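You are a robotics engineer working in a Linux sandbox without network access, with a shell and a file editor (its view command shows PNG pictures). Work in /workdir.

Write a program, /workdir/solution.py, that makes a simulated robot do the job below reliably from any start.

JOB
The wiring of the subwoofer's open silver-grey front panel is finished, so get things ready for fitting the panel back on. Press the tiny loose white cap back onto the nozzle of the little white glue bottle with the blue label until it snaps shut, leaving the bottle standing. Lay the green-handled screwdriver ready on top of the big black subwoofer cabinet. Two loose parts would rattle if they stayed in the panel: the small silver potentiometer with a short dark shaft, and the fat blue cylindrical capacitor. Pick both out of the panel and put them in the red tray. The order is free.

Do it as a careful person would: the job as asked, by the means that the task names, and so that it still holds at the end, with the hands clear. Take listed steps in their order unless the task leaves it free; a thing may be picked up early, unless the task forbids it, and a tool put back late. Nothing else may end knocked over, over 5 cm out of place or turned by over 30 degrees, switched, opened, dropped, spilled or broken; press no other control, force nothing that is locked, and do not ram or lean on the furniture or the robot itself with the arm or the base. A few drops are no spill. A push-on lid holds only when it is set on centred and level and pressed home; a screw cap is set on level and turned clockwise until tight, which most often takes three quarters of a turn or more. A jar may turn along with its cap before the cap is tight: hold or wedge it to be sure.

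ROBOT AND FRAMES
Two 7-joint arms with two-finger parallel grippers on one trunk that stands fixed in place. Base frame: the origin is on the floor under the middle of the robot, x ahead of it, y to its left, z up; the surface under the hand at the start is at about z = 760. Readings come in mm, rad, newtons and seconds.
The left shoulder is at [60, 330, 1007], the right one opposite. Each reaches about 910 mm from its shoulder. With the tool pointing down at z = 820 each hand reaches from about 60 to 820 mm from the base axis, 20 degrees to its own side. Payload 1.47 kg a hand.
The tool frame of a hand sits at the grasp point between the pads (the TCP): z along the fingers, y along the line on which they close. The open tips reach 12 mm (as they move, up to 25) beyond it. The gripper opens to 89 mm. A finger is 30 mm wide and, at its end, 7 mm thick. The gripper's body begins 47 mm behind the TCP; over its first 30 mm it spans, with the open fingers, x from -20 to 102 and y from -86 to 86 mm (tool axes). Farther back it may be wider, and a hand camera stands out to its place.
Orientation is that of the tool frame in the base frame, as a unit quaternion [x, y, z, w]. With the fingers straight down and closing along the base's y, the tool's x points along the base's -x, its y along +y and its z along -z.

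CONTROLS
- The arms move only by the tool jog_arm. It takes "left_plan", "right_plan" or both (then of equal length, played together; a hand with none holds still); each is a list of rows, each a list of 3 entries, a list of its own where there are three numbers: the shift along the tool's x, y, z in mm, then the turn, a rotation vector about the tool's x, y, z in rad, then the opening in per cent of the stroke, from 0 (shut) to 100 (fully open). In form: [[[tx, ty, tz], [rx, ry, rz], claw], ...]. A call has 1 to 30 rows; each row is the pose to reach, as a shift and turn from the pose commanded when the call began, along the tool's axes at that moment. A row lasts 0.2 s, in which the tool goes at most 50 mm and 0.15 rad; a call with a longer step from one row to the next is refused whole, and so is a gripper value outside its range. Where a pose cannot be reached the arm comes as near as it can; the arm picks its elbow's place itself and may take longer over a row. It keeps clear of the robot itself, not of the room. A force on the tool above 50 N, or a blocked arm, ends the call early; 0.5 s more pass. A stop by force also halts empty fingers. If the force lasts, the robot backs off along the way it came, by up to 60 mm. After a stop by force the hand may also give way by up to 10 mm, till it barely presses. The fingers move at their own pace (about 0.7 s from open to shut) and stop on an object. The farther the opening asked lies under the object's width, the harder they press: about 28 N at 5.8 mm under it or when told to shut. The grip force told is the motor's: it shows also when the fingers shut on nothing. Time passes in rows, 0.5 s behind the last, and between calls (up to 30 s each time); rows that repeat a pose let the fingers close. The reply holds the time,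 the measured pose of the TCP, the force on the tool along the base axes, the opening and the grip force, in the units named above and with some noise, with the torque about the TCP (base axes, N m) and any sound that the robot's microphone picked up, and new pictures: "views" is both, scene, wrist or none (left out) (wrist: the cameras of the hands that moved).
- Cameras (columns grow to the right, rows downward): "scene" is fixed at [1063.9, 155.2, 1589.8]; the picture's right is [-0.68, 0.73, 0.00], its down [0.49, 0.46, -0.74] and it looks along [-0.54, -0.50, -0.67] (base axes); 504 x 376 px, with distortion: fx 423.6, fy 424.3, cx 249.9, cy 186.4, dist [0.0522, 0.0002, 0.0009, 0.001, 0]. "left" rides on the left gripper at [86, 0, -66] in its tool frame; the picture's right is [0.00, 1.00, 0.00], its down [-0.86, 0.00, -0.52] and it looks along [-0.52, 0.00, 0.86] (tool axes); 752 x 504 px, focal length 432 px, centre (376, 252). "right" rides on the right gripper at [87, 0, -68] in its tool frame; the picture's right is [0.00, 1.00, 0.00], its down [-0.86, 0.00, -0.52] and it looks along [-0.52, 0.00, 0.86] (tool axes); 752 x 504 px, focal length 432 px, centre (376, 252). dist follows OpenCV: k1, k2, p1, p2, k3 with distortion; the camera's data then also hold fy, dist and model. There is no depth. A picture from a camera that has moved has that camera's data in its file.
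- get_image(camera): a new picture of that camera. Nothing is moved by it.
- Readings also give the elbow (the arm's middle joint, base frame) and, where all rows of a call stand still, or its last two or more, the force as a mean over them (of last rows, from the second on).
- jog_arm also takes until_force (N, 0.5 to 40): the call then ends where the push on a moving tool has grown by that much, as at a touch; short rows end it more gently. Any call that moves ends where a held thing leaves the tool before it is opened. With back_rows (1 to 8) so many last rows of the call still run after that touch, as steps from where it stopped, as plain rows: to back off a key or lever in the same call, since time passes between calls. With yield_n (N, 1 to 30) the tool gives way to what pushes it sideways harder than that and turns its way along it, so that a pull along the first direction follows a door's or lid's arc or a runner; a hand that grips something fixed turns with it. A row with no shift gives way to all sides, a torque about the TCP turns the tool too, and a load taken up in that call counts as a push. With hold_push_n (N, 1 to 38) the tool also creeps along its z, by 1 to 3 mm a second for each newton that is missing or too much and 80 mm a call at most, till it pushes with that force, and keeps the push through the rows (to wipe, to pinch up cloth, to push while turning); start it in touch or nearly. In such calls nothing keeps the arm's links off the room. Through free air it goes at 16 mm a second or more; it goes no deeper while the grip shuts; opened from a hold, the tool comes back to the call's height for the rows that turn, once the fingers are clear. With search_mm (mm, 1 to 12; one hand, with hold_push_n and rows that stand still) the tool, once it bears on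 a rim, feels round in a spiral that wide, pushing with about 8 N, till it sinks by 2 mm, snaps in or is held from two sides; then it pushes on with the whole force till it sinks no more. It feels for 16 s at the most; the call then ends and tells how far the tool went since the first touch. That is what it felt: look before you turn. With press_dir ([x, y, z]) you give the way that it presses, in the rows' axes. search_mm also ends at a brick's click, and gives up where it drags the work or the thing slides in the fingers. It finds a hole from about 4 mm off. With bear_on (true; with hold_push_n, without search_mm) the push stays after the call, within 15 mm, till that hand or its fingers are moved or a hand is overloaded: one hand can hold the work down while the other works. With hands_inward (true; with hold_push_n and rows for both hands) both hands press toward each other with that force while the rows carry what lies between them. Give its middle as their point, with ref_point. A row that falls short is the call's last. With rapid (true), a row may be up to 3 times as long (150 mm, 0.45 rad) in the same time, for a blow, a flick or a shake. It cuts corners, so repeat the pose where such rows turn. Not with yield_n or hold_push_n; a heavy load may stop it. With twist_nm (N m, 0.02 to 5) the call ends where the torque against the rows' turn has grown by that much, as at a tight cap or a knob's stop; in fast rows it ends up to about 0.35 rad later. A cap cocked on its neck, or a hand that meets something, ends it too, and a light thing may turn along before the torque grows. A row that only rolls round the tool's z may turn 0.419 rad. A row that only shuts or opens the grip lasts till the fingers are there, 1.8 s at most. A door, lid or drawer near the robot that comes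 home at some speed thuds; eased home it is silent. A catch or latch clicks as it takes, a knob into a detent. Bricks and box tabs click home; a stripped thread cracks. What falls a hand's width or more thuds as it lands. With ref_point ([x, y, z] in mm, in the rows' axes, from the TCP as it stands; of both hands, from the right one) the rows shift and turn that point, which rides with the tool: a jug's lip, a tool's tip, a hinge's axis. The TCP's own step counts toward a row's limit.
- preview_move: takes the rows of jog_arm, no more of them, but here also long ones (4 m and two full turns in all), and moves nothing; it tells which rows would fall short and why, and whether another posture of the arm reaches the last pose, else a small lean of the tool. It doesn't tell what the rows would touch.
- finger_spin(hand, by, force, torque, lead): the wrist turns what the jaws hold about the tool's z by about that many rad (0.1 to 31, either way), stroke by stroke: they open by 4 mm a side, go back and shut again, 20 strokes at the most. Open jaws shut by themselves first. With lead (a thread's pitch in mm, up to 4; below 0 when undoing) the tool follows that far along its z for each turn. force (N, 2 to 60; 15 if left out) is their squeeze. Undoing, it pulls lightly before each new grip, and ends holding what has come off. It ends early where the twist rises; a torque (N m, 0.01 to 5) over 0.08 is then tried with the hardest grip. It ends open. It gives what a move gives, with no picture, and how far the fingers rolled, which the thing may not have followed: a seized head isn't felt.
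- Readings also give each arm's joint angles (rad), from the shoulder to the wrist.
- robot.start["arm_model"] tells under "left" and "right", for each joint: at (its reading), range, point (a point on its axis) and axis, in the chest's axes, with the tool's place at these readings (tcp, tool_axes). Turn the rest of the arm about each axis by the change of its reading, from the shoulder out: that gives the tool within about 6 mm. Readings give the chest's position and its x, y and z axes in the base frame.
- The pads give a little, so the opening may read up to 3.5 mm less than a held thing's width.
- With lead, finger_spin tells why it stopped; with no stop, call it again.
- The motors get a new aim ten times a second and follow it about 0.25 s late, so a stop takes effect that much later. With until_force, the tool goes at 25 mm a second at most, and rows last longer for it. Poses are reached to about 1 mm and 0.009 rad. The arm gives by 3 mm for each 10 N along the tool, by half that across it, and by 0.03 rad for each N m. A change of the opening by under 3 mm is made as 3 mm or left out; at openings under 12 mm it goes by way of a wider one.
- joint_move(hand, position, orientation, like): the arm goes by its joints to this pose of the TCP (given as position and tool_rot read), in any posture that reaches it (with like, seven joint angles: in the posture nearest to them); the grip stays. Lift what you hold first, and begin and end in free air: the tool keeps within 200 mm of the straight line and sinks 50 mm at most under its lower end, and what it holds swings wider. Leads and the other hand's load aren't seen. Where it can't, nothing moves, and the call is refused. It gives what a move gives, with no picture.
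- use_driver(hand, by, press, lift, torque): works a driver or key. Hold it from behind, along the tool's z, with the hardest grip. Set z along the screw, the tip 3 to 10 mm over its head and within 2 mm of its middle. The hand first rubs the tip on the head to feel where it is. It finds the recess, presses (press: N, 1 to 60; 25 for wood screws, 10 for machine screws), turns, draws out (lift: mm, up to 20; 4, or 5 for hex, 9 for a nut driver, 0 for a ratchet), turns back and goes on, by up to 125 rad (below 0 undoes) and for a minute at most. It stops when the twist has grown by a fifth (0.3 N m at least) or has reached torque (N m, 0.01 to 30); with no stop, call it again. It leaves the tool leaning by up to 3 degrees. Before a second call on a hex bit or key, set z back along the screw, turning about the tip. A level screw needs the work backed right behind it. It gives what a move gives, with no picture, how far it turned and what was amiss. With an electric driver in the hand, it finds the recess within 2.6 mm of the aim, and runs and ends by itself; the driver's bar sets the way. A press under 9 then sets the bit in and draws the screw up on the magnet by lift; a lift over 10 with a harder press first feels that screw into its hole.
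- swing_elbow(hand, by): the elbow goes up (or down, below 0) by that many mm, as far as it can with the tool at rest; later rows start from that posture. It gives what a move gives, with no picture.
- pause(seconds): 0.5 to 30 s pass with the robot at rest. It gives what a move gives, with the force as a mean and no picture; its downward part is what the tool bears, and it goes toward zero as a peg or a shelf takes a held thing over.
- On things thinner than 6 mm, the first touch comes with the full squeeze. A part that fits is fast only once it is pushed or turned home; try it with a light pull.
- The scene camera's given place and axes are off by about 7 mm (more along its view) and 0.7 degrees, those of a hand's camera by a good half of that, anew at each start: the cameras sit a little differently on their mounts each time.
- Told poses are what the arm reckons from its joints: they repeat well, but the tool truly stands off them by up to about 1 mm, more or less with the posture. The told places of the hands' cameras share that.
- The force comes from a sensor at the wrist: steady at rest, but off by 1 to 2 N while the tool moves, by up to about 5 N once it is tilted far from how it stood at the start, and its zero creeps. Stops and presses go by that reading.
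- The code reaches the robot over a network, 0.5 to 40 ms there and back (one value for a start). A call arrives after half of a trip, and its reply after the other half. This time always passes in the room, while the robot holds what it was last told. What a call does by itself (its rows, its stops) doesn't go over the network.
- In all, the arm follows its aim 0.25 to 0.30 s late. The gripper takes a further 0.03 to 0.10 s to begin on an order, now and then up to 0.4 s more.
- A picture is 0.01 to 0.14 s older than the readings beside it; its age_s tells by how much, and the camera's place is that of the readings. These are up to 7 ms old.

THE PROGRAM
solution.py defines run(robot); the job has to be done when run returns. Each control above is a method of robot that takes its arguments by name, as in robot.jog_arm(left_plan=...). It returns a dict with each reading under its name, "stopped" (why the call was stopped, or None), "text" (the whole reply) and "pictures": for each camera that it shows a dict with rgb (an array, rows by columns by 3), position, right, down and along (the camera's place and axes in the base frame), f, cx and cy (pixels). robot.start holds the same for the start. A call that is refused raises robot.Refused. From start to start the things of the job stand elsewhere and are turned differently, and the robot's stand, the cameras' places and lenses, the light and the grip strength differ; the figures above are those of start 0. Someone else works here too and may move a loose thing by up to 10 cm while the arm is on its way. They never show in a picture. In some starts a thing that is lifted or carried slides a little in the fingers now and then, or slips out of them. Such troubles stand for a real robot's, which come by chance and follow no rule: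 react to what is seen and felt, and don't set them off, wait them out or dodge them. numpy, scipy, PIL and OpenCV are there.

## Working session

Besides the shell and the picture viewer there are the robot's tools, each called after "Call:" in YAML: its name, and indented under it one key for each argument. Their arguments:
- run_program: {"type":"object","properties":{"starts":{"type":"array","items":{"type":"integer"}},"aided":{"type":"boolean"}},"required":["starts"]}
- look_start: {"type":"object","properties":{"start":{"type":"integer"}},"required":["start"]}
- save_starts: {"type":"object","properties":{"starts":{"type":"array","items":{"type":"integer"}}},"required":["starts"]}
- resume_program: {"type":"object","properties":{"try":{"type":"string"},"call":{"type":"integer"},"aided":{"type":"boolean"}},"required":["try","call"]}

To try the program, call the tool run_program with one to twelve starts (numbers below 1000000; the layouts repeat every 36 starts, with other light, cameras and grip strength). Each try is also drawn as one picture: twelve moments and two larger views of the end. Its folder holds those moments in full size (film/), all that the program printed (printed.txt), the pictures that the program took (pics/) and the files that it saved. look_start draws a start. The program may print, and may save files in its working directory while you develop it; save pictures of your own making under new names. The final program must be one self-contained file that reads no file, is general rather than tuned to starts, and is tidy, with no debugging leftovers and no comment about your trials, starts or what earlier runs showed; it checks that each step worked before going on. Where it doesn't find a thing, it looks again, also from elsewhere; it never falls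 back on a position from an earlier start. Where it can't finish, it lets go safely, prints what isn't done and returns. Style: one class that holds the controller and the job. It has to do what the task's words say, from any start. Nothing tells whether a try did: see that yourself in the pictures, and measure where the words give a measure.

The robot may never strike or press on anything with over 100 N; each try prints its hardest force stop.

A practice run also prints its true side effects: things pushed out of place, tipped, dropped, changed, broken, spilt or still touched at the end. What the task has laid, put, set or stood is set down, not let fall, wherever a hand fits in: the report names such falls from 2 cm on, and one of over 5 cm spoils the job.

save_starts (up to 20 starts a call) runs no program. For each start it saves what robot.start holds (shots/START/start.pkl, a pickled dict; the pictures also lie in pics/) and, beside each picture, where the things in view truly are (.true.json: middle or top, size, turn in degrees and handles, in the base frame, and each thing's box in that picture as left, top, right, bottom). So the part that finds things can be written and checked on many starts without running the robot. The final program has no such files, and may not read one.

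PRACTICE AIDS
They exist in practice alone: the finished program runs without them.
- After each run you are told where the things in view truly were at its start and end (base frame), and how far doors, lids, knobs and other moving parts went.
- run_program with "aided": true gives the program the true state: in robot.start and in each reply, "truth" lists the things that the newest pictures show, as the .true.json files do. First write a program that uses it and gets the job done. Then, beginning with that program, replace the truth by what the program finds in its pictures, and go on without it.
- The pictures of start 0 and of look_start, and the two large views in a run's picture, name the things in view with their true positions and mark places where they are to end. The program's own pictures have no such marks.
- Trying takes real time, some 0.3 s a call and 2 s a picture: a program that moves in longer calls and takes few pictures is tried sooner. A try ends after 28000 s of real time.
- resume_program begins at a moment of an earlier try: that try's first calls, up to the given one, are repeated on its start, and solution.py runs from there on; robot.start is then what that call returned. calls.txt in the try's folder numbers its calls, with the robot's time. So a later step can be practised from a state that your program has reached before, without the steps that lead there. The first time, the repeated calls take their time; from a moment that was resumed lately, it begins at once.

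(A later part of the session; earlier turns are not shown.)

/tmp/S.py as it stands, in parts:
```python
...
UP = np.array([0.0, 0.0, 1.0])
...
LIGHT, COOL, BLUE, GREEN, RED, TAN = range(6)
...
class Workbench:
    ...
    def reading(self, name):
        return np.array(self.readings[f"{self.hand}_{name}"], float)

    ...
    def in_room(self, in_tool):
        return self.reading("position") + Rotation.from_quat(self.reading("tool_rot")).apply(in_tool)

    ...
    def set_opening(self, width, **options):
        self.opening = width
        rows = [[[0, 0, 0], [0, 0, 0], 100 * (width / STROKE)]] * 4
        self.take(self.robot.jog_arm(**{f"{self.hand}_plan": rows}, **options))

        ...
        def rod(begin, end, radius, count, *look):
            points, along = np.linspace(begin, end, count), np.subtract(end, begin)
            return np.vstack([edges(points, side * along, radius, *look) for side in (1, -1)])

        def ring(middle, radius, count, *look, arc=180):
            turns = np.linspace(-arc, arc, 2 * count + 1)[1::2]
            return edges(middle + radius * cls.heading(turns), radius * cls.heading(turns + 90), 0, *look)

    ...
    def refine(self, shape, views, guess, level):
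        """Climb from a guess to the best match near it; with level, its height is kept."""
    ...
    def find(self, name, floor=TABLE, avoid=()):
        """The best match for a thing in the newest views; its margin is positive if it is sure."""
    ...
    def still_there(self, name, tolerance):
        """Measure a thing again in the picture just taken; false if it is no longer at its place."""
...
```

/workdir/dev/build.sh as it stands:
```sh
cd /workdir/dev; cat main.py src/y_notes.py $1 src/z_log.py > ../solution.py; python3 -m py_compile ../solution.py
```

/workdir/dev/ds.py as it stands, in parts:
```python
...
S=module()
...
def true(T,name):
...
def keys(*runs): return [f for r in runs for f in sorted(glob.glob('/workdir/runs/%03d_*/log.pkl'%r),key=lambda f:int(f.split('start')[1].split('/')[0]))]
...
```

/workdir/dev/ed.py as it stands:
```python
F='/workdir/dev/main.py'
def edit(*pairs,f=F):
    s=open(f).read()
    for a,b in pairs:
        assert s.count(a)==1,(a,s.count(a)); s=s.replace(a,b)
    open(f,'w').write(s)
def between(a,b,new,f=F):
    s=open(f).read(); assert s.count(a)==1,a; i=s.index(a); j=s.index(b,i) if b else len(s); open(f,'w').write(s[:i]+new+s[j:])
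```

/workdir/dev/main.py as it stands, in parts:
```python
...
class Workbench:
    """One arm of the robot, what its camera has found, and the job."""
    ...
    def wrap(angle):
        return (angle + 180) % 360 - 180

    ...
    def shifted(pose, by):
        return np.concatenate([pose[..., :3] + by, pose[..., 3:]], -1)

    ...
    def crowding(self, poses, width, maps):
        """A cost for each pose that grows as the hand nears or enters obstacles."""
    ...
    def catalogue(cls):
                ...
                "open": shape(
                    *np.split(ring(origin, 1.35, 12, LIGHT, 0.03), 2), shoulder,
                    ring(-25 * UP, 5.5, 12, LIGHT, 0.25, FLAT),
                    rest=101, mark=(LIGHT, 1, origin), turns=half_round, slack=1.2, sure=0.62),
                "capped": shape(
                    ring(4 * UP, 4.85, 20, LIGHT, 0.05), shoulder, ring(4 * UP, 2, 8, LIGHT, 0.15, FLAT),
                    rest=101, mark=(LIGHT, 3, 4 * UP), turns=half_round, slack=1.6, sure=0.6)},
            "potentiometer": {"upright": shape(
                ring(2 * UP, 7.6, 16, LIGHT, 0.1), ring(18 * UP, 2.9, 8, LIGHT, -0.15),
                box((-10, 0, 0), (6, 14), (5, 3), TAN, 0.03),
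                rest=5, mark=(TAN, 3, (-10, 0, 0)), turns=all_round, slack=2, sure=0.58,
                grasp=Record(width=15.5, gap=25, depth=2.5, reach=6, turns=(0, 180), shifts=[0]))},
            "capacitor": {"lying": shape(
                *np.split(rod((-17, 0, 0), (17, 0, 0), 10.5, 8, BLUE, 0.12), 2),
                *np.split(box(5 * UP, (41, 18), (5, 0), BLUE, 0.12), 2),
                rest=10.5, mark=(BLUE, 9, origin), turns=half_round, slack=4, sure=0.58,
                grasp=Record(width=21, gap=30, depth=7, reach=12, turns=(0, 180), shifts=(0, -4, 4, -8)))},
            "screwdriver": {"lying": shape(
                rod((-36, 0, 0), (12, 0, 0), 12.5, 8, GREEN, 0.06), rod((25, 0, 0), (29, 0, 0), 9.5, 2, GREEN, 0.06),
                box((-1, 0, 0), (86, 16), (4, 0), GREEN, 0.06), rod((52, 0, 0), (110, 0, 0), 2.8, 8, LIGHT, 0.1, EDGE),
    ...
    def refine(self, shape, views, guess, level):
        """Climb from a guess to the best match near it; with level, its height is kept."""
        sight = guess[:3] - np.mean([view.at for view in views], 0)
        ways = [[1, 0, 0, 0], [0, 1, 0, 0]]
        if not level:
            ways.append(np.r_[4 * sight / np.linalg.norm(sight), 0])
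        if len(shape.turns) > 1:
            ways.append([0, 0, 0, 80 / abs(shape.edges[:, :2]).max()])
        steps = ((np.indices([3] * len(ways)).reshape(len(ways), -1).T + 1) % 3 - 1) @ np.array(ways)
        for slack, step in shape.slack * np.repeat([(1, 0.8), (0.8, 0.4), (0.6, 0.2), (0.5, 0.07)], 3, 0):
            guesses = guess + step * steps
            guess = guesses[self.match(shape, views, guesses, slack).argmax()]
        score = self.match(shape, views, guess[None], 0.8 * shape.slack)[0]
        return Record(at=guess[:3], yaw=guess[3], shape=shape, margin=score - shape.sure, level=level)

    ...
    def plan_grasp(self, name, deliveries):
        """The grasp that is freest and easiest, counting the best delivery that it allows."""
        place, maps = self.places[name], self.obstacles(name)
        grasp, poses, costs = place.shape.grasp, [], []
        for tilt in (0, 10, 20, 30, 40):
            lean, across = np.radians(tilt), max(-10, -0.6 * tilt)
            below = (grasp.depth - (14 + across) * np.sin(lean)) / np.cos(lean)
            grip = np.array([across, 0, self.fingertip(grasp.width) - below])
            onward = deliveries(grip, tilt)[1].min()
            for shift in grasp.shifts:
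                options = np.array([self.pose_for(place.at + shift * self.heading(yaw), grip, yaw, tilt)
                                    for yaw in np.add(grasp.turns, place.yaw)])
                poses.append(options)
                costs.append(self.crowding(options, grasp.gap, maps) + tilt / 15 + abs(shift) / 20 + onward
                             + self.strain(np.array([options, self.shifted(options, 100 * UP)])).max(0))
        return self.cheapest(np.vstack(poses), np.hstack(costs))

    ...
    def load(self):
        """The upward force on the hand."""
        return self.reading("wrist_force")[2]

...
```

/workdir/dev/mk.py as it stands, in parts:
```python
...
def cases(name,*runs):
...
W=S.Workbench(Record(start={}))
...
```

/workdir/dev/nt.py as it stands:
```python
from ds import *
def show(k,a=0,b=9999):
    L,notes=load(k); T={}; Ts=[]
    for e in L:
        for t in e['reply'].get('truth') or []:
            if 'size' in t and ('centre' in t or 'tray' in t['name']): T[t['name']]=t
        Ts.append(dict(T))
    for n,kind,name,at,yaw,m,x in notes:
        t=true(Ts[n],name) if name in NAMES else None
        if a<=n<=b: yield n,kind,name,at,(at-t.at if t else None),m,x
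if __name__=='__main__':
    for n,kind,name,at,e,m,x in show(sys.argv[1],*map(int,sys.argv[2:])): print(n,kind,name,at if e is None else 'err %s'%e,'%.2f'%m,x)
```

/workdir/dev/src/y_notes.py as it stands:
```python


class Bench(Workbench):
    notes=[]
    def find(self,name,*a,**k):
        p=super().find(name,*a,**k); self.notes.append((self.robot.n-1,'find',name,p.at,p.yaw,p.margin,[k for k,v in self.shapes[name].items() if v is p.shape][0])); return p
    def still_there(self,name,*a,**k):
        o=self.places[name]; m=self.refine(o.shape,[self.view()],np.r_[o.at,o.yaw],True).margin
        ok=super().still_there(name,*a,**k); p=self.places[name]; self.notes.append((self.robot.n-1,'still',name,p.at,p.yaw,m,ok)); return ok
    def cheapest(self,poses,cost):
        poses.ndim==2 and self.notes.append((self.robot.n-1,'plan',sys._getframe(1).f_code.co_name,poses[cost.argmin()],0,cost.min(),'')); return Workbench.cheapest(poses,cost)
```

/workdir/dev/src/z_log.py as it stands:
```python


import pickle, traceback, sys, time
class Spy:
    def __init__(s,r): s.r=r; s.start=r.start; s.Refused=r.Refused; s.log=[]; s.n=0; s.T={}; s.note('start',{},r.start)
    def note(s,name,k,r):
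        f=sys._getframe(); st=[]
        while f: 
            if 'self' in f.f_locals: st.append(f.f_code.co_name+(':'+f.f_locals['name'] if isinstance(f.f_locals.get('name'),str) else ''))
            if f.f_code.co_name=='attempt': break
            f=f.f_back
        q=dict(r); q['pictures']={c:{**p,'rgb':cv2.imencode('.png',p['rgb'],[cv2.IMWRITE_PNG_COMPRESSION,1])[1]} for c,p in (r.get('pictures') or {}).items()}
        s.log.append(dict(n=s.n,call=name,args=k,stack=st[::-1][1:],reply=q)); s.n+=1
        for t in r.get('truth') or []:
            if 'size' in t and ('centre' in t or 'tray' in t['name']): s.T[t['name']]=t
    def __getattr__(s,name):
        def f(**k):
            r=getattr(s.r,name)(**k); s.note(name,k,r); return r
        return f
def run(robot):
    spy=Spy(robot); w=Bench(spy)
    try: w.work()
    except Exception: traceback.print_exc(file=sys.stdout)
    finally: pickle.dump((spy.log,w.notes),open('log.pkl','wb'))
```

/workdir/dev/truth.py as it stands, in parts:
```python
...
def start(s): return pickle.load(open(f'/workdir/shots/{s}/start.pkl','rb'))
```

View /workdir/dev/v.png

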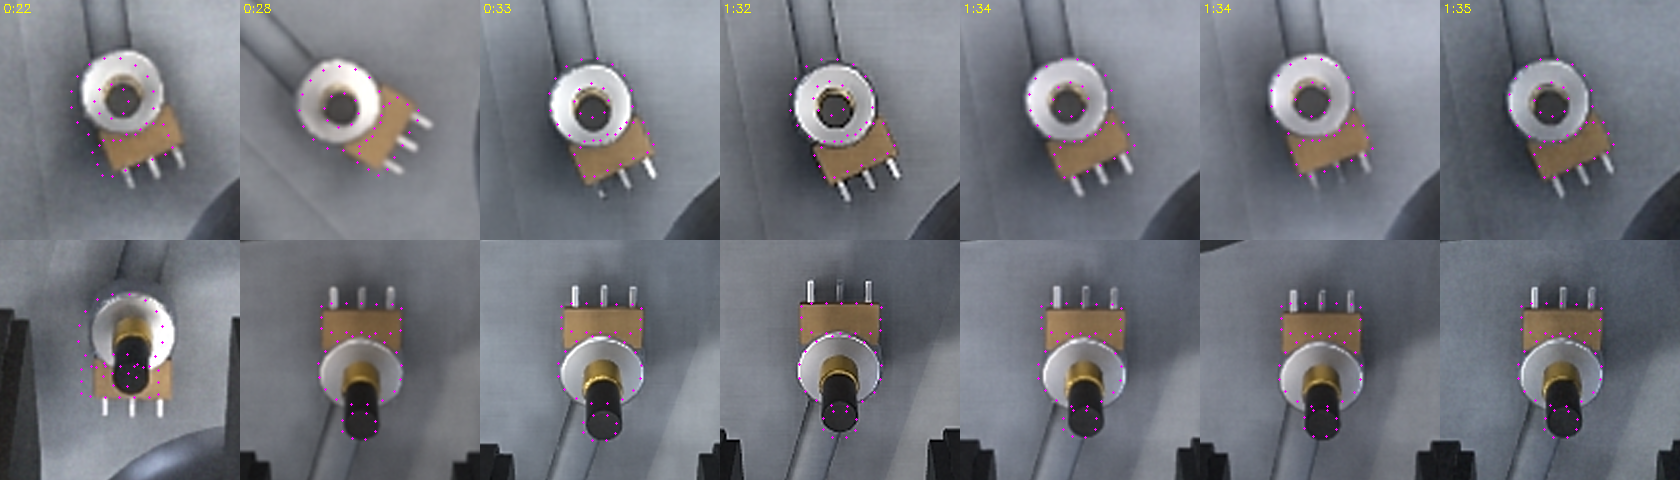

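```bash
cd /workdir/dev && python3 - <<'E'
from ed import *
edit(('ring(18 * UP, 2.9, 8, LIGHT, -0.15)','rod(12 * UP, 17 * UP, 2.9, 4, LIGHT, -0.15)'))
E
cat > acc.py <<'E'
from mk import *
name=sys.argv[1]; C=cases(name,*map(int,sys.argv[2:])); E=[]
for c in C:
    t=true(c.T,name); W.views=c.views; p=W.places[name]=W.find(name); W.view=lambda: c.hover[0]
    m=W.refine(p.shape,c.hover,np.r_[p.at,p.yaw],True).margin; ok=W.still_there(name,.25); q=W.places[name]
    E.append([*(p.at-t.at),*(q.at-t.at),100*p.margin,100*m,ok])
E=np.array(E); print(len(E),'\nmean',E.mean(0),'\nsd  ',E.std(0),'\nmin ',E.min(0),'\nmax ',E.max(0)); print(E[:,5])
E
python3 acc.py potentiometer 9 10 11; python3 acc.py capacitor 10 11
```

```text
23 
mean [-0.   0.1  0.4 -0.1  0.1  0.3 25.2 10.6  1. ] 
sd   [0.8 0.7 0.8 0.7 0.6 1.4 0.6 4.2 0. ] 
min  [-1.4 -1.3 -1.1 -1.3 -1.3 -3.7 23.7  4.4  1. ] 
max  [ 1.9  1.9  2.1  1.9  1.7  2.1 26.1 16.1  1. ]
[-0.5  0.6 -0.5  1.6 -0.6  1.6  0.5  1.3 -1.3  2.1  1.1  1.  -0.5 -3.7  0.2 -2.6  1.1 -0.   0.1  2.1  0.6  1.6  1.6]
18 
mean [-0.1  0.6  1.6  0.   0.5  1.9 18.9 13.7  1. ] 
sd   [0.8 0.8 0.8 0.6 0.7 1.1 0.3 5.6 0. ] 
min  [-2.2 -0.3  0.3 -1.8 -0.9 -0.3 18.3  4.   1. ] 
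max  [ 1.2  2.7  2.9  0.9  2.1  4.4 19.3 18.9  1. ]
[ 2.6  1.4  2.9  2.9  1.6 -0.3  1.8  2.8  0.7  1.5  2.7  0.7  4.4  0.7  2.9  0.7  2.2  1.3]
```

```bash
cd /workdir/dev && cp main.py /tmp/main_a.py && python3 - <<'E'
from ed import *
edit(('np.repeat([(1, 0.8), (0.8, 0.4), (0.6, 0.2), (0.5, 0.07)], 3, 0)','np.repeat([(1, 0.8), (0.75, 0.4), (0.5, 0.2), (0.35, 0.08)], 4, 0)'))
E
for n in potentiometer capacitor cap screwdriver; do echo $n; python3 acc.py $n 10 11 | head -5; done; cp main.py /tmp/main_b.py; cp /tmp/main_a.py main.py; for n in cap screwdriver; do echo old $n; python3 acc.py $n 10 11 | head -5; done; cp /tmp/main_b.py main.py
```

```text
potentiometer
19 
mean [-0.1  0.2  0.5 -0.1  0.1  0.5 25.   9.8  1. ] 
sd   [0.8 0.7 0.9 0.7 0.6 1.2 0.6 4.1 0. ] 
min  [-1.5 -1.3 -1.1 -1.3 -1.2 -2.7 23.6  5.3  1. ] 
max  [ 1.8  2.   2.1  1.8  1.5  2.3 25.9 16.2  1. ]
capacitor
18 
mean [-0.   0.5  1.2 -0.1  0.5  2.8 18.8 12.3  1. ] 
sd   [0.7 0.8 0.8 0.7 0.8 0.9 0.3 6.6 0. ] 
min  [-1.8 -0.5 -0.4 -2.1 -0.7  0.9 18.3  1.3  1. ] 
max  [ 1.1  2.3  2.4  0.7  2.5  4.5 19.2 19.   1. ]
cap
18 
mean [-0.2  0.3  0.3  0.   0.1  0.3 14.   1.7  1. ] 
sd   [0.8 0.5 0.  0.4 0.5 0.  1.1 7.9 0. ] 
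min  [ -2.   -0.5   0.3  -0.8  -1.    0.3  10.8 -24.2   1. ] 
max  [ 1.   1.8  0.3  0.8  1.4  0.3 15.5 10.5  1. ]
screwdriver
18 
mean [ 0.2 -0.8 -1.  -0.7  1.2 -1.  17.  14.7  1. ] 
sd   [0.8 0.7 0.  1.1 0.9 0.  2.  2.5 0. ] 
min  [-1.6 -1.9 -1.  -2.8 -0.5 -1.  12.8  9.2  1. ] 
max  [ 1.3  0.9 -1.   1.1  2.5 -1.  20.  18.3  1. ]
old cap
18 
mean [-0.2  0.3  0.3 -0.1  0.   0.3 14.   3.3  1. ] 
sd   [0.8 0.5 0.  0.5 0.5 0.  1.1 8.2 0. ] 
min  [ -2.   -0.5   0.3  -0.9  -0.8   0.3  10.8 -24.1   1. ] 
max  [ 1.   1.8  0.3  1.2  1.5  0.3 15.5 10.9  1. ]
old screwdriver
18 
mean [ 0.1 -0.8 -1.  -1.1  1.3 -1.  17.2 14.9  1. ] 
sd   [0.8 0.7 0.  1.  0.9 0.  2.  2.5 0. ] 
min  [-1.6 -1.6 -1.  -3.2 -0.4 -1.  13.   9.2  1. ] 
max  [ 1.3  0.8 -1.   0.7  2.7 -1.  20.2 18.5  1. ]
```

```bash
cd /workdir/dev && cp /tmp/main_a.py main.py && python3 - <<'E'
from ed import *
edit(('depth=2.5, reach=6','depth=3.5, reach=6'),
('''                costs.append(self.crowding(options, grasp.gap, maps) + tilt / 15 + abs(shift) / 20 + onward
                             + self.strain(np.array([options, self.shifted(options, 100 * UP)])).max(0))
''','''                crowding = np.maximum(*(self.crowding(options, width, maps) for width in (grasp.gap, grasp.width)))
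                strain = self.strain(np.array([options, self.shifted(options, 100 * UP)])).max(0)
                costs.append(crowding + strain + onward + tilt / 15 + abs(shift) / 20)
'''))
E
cat > t.py <<'E'
from nt import *
for k in keys(9,10,11):
    L,N=load(k); sd=[tr(e['reply'],'green screwdriver') for e in L if tr(e['reply'],'green screwdriver')][0]
    p=[n for n in N if n[2]=='plan_grasp'][0]; print('%s: y%.0f t%.0f;'%(k.split('start')[1][:-8],S.Workbench.wrap(p[3][3]-sd['yaw']),p[3][4]),end=' ')
E
python3 t.py; echo; python3 plans.py cap 11:24 11:31 11:34 11:35 10:22 9:16 9:18 11:21 11:23 11:25 11:27 11:30
```

```text
15: y-30 t30; 16: y75 t30; 18: y75 t30; 19: y15 t30; 7: y-15 t30; 10: y15 t20; 20: y15 t30; 22: y30 t20; 28: y30 t30; 33: y45 t30; 21: y165 t20; 23: y30 t20; 24: y90 t30; 25: y120 t30; 26: y15 t20; 27: y-45 t30; 29: y15 t30; 30: y30 t30; 31: y75 t30; 32: y0 t30; 34: y60 t30; 35: y90 t30; 
11:24 l y90 t30 s10 c10.2 0.5s
11:31 l y15 t30 s10 c8.8 0.5s
11:34 l y45 t30 s10 c8.8 0.5s
11:35 l y45 t30 s10 c5.1 0.5s
10:22 l y30 t20 s11 c6.1 0.5s
9:16 l y15 t20 s11 c5.7 0.5s
9:18 l y15 t20 s11 c5.0 0.5s
11:21 r y150 t20 s11 c6.6 0.5s
11:23 r y15 t30 s10 c5.0 0.5s
11:25 l y120 t30 s10 c5.9 0.5s
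11:27 l y-15 t30 s10 c5.6 0.5s
11:30 l y-15 t30 s10 c7.1 0.5s
```

View /workdir/dev/v.png

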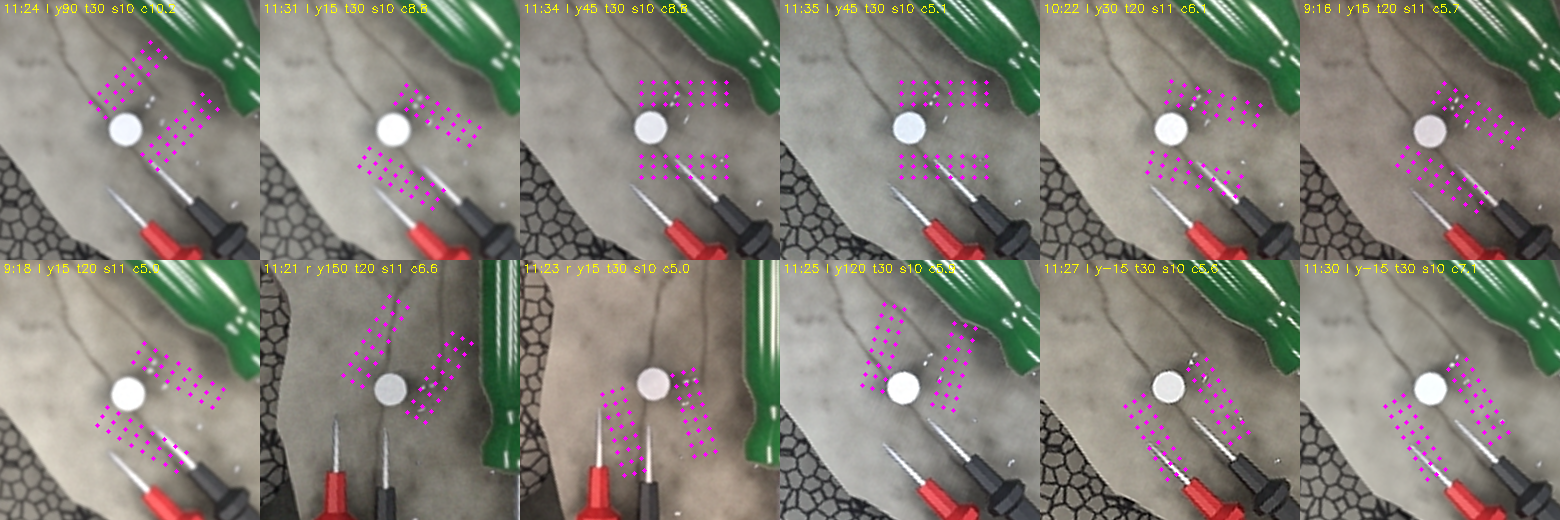

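```bash
cd /workdir/dev && cat > src/x_drop.py <<'E'


class Bench(Bench):
    WHICH=('cap','screwdriver','potentiometer','capacitor'); due=None
    def follow(self,poses,**k):
        if self.due is None:
            rng=np.random.default_rng(int(self.robot.start['pictures']['scene']['rgb'].sum()))
            self.due={n:int(rng.integers(1,6)) for n in self.WHICH}
        r=super().follow(poses,**k)
        if self.held and self.held.name in self.due:
            self.due[self.held.name]-=1
            if self.due[self.held.name]==0:
                keep=dict(self.readings); print('DROP',self.held.name,self.robot.n,self.in_room(self.held.grip).round())
                self.set_opening(float(self.reading('width'))+4); self.set_opening(0); self.readings['pictures']=keep['pictures']
        return r
E
sh build.sh src/x_drop.py
```

```text
(no output)
```

Call:
run_program:
  starts: [0,1,4,7]
  aided: true

```text
start 0: the program ran to its end; ended at 1170 s after 467 calls; force stops 0; side effects: pot was dropped, not set down; big capacitor was dropped, not set down; green screwdriver was let fall 5 cm into its place; picture: runs/012_start0/film.png
truly, at the start (base frame, mm): instant glue bottle middle [559.0, -505.0, 811.0], turned 118.0 degrees; green screwdriver middle [500.0, -495.0, 774.0], turned -90.0 degrees; subwoofer cabinet middle [823.0, -276.0, 880.0], turned -78.0 degrees; loose potentiometer middle [556.0, -276.0, 783.0], turned -90.0 degrees; red scrap tray top [520.0, 20.0, 763.0], turned -90.0 degrees; blue capacitor middle [544.0, -357.0, 784.0], turned 0.0 degrees; glue cap middle [460.0, -470.0, 766.0], turned -90.0 degrees; red test probe middle [443.0, -531.0, 766.0], turned 90.0 degrees; black test probe middle [458.0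, -536.0, 766.0], turned 90.0 degrees; red solder spool middle [542.0, -78.0, 800.0], turned 110.0 degrees; lilac signal wire middle [577.0, -366.0, 796.0]; lilac signal wire middle [582.0, -367.0, 796.0]; lilac signal wire middle [586.0, -368.0, 797.0]; red scrap tray middle [520.0, 20.0, 772.0], turned -90.0 degrees; lilac wire middle [597.0, -334.0, 792.0]
truly, at the end (base frame, mm): instant glue bottle middle [558.0, -505.0, 811.0], turned 118.0 degrees; green screwdriver middle [866.0, -272.0, 1004.0], turned 7.0 degrees; subwoofer cabinet middle [823.0, -276.0, 880.0], turned -78.0 degrees; loose potentiometer middle [536.0, -298.0, 777.0], turned 36.0 degrees; red scrap tray top [520.0, 20.0, 763.0], turned -90.0 degrees; blue capacitor middle [534.0, -342.0, 792.0], turned 111.0 degrees; black key fob middle [631.0, 190.0, 764.0], turned -125.0 degrees; satellite speaker middle [741.0, 1.0, 836.0], turned 107.0 degrees; satellite speaker middle [854.0, 185.0, 836.0], turned 116.0 degrees; black phone middle [749.0, 299.0, 764.0], turned -10.0 degrees; satellite speaker middle [876.0, 77.0, 836.0], turned 110.0 degrees; bunch of keys middle [672.0, 361.0, 766.0], turned -90.0 degrees; red scrap tray middle [520.0, 20.0, 772.0], turned -90.0 degrees; black motorbike key middle [550.0, 330.0, 763.0], turned -90.0 degrees; white speaker wire middle [773.0, -46.0, 776.0]; red solder spool middle [542.0, -78.0, 800.0], turned 110.0 degrees
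truly, parts that move: speaker switch turns from -11 (shut) to 11 (open) degrees: -11 at the start, -11 to -11 on the way, -11 at the end; wire stripper handle turns from -62 (shut) to 4 (open) degrees: 0 at the start, 0 to 0 on the way, 0 at the end; multimeter dial turns from -50 (shut) to 50 (open) degrees: -0 at the start, -0 to -0 on the way, -0 at the end; red iron switch turns from -11 (shut) to 11 (open) degrees: -11 at the start, -11 to -11 on the way, -11 at the end; black pincers handle turns from -4 (shut) to 22 (open) degrees: 0 at the start, 0 to 0 on the way, 0 at the end
DROP cap 25 [ 460. -471.  807.]
cap on the glue bottle: the cap slipped out of the fingers
DROP screwdriver 91 [ 823. -276. 1060.]
screwdriver on the cabinet: the screwdriver slipped out of the fingers
DROP potentiometer 115 [ 559. -277.  911.]
potentiometer in the tray: the potentiometer slipped out of the fingers
potentiometer in the tray: the potentiometer was not found
DROP capacitor 211 [ 544. -357.  893.]
capacitor in the tray: the capacitor slipped out of the fingers
capacitor in the tray: the capacitor was not found
potentiometer in the tray: the potentiometer was not found
capacitor in the tray: the capacitor was not found
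Not done: potentiometer in the tray
Not done: capacitor in the tray

start 1: the program ran to its end; ended at 805 s after 324 calls; force stops 0; side effects: pot was dropped, not set down; big capacitor was dropped, not set down; glue/cap was dropped, not set down; picture: runs/012_start1/film.png
truly, at the start (base frame, mm): instant glue bottle middle [793.0, 65.0, 811.0], turned 138.0 degrees; green screwdriver middle [739.0, 39.0, 774.0], turned -45.0 degrees; subwoofer cabinet middle [812.0, 422.0, 880.0], turned -32.0 degrees; loose potentiometer middle [624.0, 234.0, 783.0], turned -45.0 degrees; red scrap tray top [389.0, 417.0, 763.0], turned -45.0 degrees; blue capacitor middle [672.0, 168.0, 784.0], turned 45.0 degrees; red solder spool middle [474.0, 364.0, 800.0], turned 155.0 degrees
truly, at the end (base frame, mm): instant glue bottle middle [793.0, 65.0, 811.0], turned 138.0 degrees; green screwdriver middle [833.0, 462.0, 1004.0], turned 37.0 degrees; subwoofer cabinet middle [812.0, 422.0, 880.0], turned -32.0 degrees; loose potentiometer middle [490.0, 420.0, 766.0], turned -168.0 degrees; red scrap tray top [391.0, 415.0, 763.0], turned -45.0 degrees; blue capacitor middle [423.0, 414.0, 775.0], turned 68.0 degrees; glue cap middle [765.0, 76.0, 766.0], turned -36.0 degrees; cross-head screwdriver middle [902.0, 4.0, 776.0], turned -103.0 degrees; spare player module middle [839.0, 157.0, 769.0], turned -10.0 degrees; pink rubber band middle [900.0, 97.0, 761.0], turned -97.0 degrees; red test lead middle [843.0, -27.0, 755.0]; black test probe middle [738.0, -19.0, 766.0], turned 135.0 degrees; black test lead middle [844.0, -34.0, 754.0]; pink pencil middle [903.0, -27.0, 764.0], turned -139.0 degrees; red test probe middle [724.0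, -27.0, 766.0], turned 135.0 degrees; black pincers middle [940.0, -62.0, 764.0], turned 21.0 degrees
truly, parts that move: speaker switch turns from -11 (shut) to 11 (open) degrees: -11 at the start, -11 to -11 on the way, -11 at the end; red iron switch turns from -11 (shut) to 11 (open) degrees: -11 at the start, -11 to -11 on the way, -11 at the end; bottom right small parts cabinet drawer slides from 0 (shut) to 125 (open) mm: 0 at the start, 0 to 0 on the way, 0 at the end; wire stripper handle turns from -62 (shut) to 4 (open) degrees: 0 at the start, 0 to 0 on the way, 0 at the end
DROP cap 28 [764.  75. 889.]
cap on the glue bottle: the cap slipped out of the fingers
cap on the glue bottle: no free pose within reach
cap on the glue bottle: no free pose within reach
cap on the glue bottle: no free pose within reach
DROP screwdriver 76 [ 800.  432. 1005.]
DROP potentiometer 101 [428. 373. 933.]
potentiometer in the tray: the potentiometer slipped out of the fingers
potentiometer in the tray: the potentiometer was not found
DROP capacitor 201 [427. 377. 941.]
capacitor in the tray: the capacitor slipped out of the fingers
cap on the glue bottle: no free pose within reach
cap on the glue bottle: no free pose within reach
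cap on the glue bottle: no free pose within reach
cap on the glue bottle: no free pose within reach
potentiometer in the tray: the potentiometer was not found
Not done: cap on the glue bottle
Not done: potentiometer in the tray

start 4: the program ran to its end; ended at 987 s after 413 calls; force stops 0; side effects: pot was dropped, not set down; big capacitor was dropped, not set down; screwdriver was dropped, not set down; picture: runs/012_start4/film.png
truly, at the start (base frame, mm): instant glue bottle middle [660.0, -511.0, 811.0], turned 104.0 degrees; green screwdriver middle [600.0, -495.0, 774.0], turned -90.0 degrees; subwoofer cabinet middle [923.0, -276.0, 880.0], turned -78.0 degrees; loose potentiometer middle [656.0, -276.0, 783.0], turned -90.0 degrees; red scrap tray top [620.0, 20.0, 763.0], turned -90.0 degrees; blue capacitor middle [644.0, -357.0, 784.0], turned 0.0 degrees
truly, at the end (base frame, mm): instant glue bottle middle [660.0, -511.0, 811.0], turned 104.0 degrees; green screwdriver middle [949.0, -264.0, 1004.0], turned 4.0 degrees; subwoofer cabinet middle [923.0, -276.0, 880.0], turned -78.0 degrees; loose potentiometer middle [535.0, 4.0, 766.0], turned 118.0 degrees; red scrap tray top [623.0, 20.0, 763.0], turned -94.0 degrees; blue capacitor middle [594.0, 54.0, 774.0], turned -5.0 degrees; ribbon cable wire middle [761.0, -275.0, 833.0]; ribbon cable wire middle [760.0, -273.0, 832.0]; ribbon cable wire middle [757.0, -268.0, 830.0]; ribbon cable wire middle [759.0, -270.0, 831.0]; satellite speaker middle [840.0, 2.0, 836.0], turned 107.0 degrees; white speaker wire middle [980.0, -139.0, 836.0]; satellite speaker middle [987.0, -81.0, 836.0], turned 100.0 degrees; white speaker wire middle [873.0, -45.0, 776.0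]; white speaker wire middle [936.0, -95.0, 770.0]; red solder spool middle [642.0, -78.0, 800.0], turned 110.0 degrees
truly, parts that move: speaker switch turns from -11 (shut) to 11 (open) degrees: -11 at the start, -11 to -11 on the way, -11 at the end; black pincers handle turns from -4 (shut) to 22 (open) degrees: 0 at the start, 0 to 0 on the way, 0 at the end; red iron switch turns from -11 (shut) to 11 (open) degrees: -11 at the start, -11 to -11 on the way, -11 at the end; wire stripper handle turns from -62 (shut) to 4 (open) degrees: 0 at the start, 0 to 0 on the way, 0 at the end; multimeter dial turns from -50 (shut) to 50 (open) degrees: -0 at the start, -0 to -0 on the way, -0 at the end
DROP cap 29 [ 660. -511.  883.]
cap on the glue bottle: the cap slipped out of the fingers
DROP screwdriver 64 [ 599. -452. 1060.]
screwdriver on the cabinet: the screwdriver slipped out of the fingers
DROP potentiometer 110 [550.  28. 927.]
potentiometer in the tray: the potentiometer slipped out of the fingers
potentiometer in the tray: no free pose within reach
potentiometer in the tray: no free pose within reach
potentiometer in the tray: no free pose within reach
DROP capacitor 210 [586. -32. 938.]
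capacitor in the tray: the capacitor slipped out of the fingers
capacitor in the tray: the tray was not found
potentiometer in the tray: no free pose within reach
potentiometer in the tray: no free pose within reach
potentiometer in the tray: no free pose within reach
potentiometer in the tray: no free pose within reach
capacitor in the tray: the tray was not found
Not done: potentiometer in the tray
Not done: capacitor in the tray

start 7: the program ran to its end; ended at 938 s after 393 calls; force stops 0; side effects: big capacitor was dropped, not set down; pot was dropped, not set down; screwdriver was dropped, not set down; green screwdriver was let fall 5 cm into its place; picture: runs/012_start7/film.png
truly, at the start (base frame, mm): instant glue bottle middle [750.0, 100.0, 811.0], turned 99.0 degrees; green screwdriver middle [704.0, 74.0, 774.0], turned -45.0 degrees; subwoofer cabinet middle [777.0, 457.0, 880.0], turned -33.0 degrees; loose potentiometer middle [588.0, 269.0, 783.0], turned -45.0 degrees; red scrap tray top [354.0, 453.0, 763.0], turned -45.0 degrees; blue capacitor middle [637.0, 203.0, 784.0], turned 45.0 degrees
truly, at the end (base frame, mm): instant glue bottle middle [750.0, 100.0, 811.0], turned 99.0 degrees; green screwdriver middle [795.0, 494.0, 1004.0], turned 57.0 degrees; subwoofer cabinet middle [777.0, 457.0, 880.0], turned -33.0 degrees; red scrap tray top [353.0, 452.0, 763.0], turned -45.0 degrees; blue capacitor middle [579.0, 248.0, 780.0], turned 67.0 degrees; lilac wire middle [657.0, 259.0, 792.0]; silver front panel middle [622.0, 243.0, 785.0], turned -59.0 degrees; lilac signal wire middle [668.0, 220.0, 796.0]; lilac wire end middle [620.0, 224.0, 773.0], turned -132.0 degrees; lilac signal wire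 middle [672.0, 223.0, 796.0]; lilac signal wire middle [676.0, 225.0, 797.0]; ribbon cable wire middle [656.0, 345.0, 831.0]; ribbon cable wire middle [658.0, 345.0, 831.0]; ribbon cable wire middle [661.0, 344.0, 832.0]; ribbon cable wire middle [663.0, 343.0, 833.0]; glue cap middle [722.0, 109.0, 766.0], turned 0.0 degrees
truly, parts that move: speaker switch turns from -11 (shut) to 11 (open) degrees: -11 at the start, -11 to -11 on the way, -11 at the end; red iron switch turns from -11 (shut) to 11 (open) degrees: -11 at the start, -11 to -11 on the way, -11 at the end; second right small parts cabinet drawer slides from 0 (shut) to 125 (open) mm: 0 at the start, 0 to 0 on the way, 0 at the end; top right small parts cabinet drawer slides from 0 (shut) to 125 (open) mm: 0 at the start, 0 to 0 on the way, 0 at the end; black pincers handle turns from -4 (shut) to 22 (open) degrees: 0 at the start, 0 to 0 on the way, 0 at the end
DROP cap 27 [722. 109. 889.]
cap on the glue bottle: the cap slipped out of the fingers
cap on the glue bottle: no free pose within reach
cap on the glue bottle: no free pose within reach
cap on the glue bottle: no free pose within reach
DROP screwdriver 69 [ 777.  457. 1058.]
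screwdriver on the cabinet: the screwdriver slipped out of the fingers
DROP potentiometer 94 [400. 414. 933.]
potentiometer in the tray: the potentiometer slipped out of the fingers
potentiometer in the tray: the potentiometer was not found
DROP capacitor 195 [637. 203. 892.]
capacitor in the tray: the capacitor slipped out of the fingers
capacitor in the tray: the fingers met something beside the capacitor
capacitor in the tray: the fingers met something beside the capacitor
capacitor in the tray: the fingers met something beside the capacitor
cap on the glue bottle: no free pose within reach
cap on the glue bottle: no free pose within reach
cap on the glue bottle: no free pose within reach
cap on the glue bottle: no free pose within reach
potentiometer in the tray: the potentiometer was not found
capacitor in the tray: the fingers met something beside the capacitor
capacitor in the tray: the fingers met something beside the capacitor
capacitor in the tray: the fingers met something beside the capacitor
capacitor in the tray: the fingers met something beside the capacitor
Not done: cap on the glue bottle
Not done: potentiometer in the tray
Not done: capacitor in the tray
```

```bash
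cd /workdir/dev && sh build.sh
```

```text
(no output)
```

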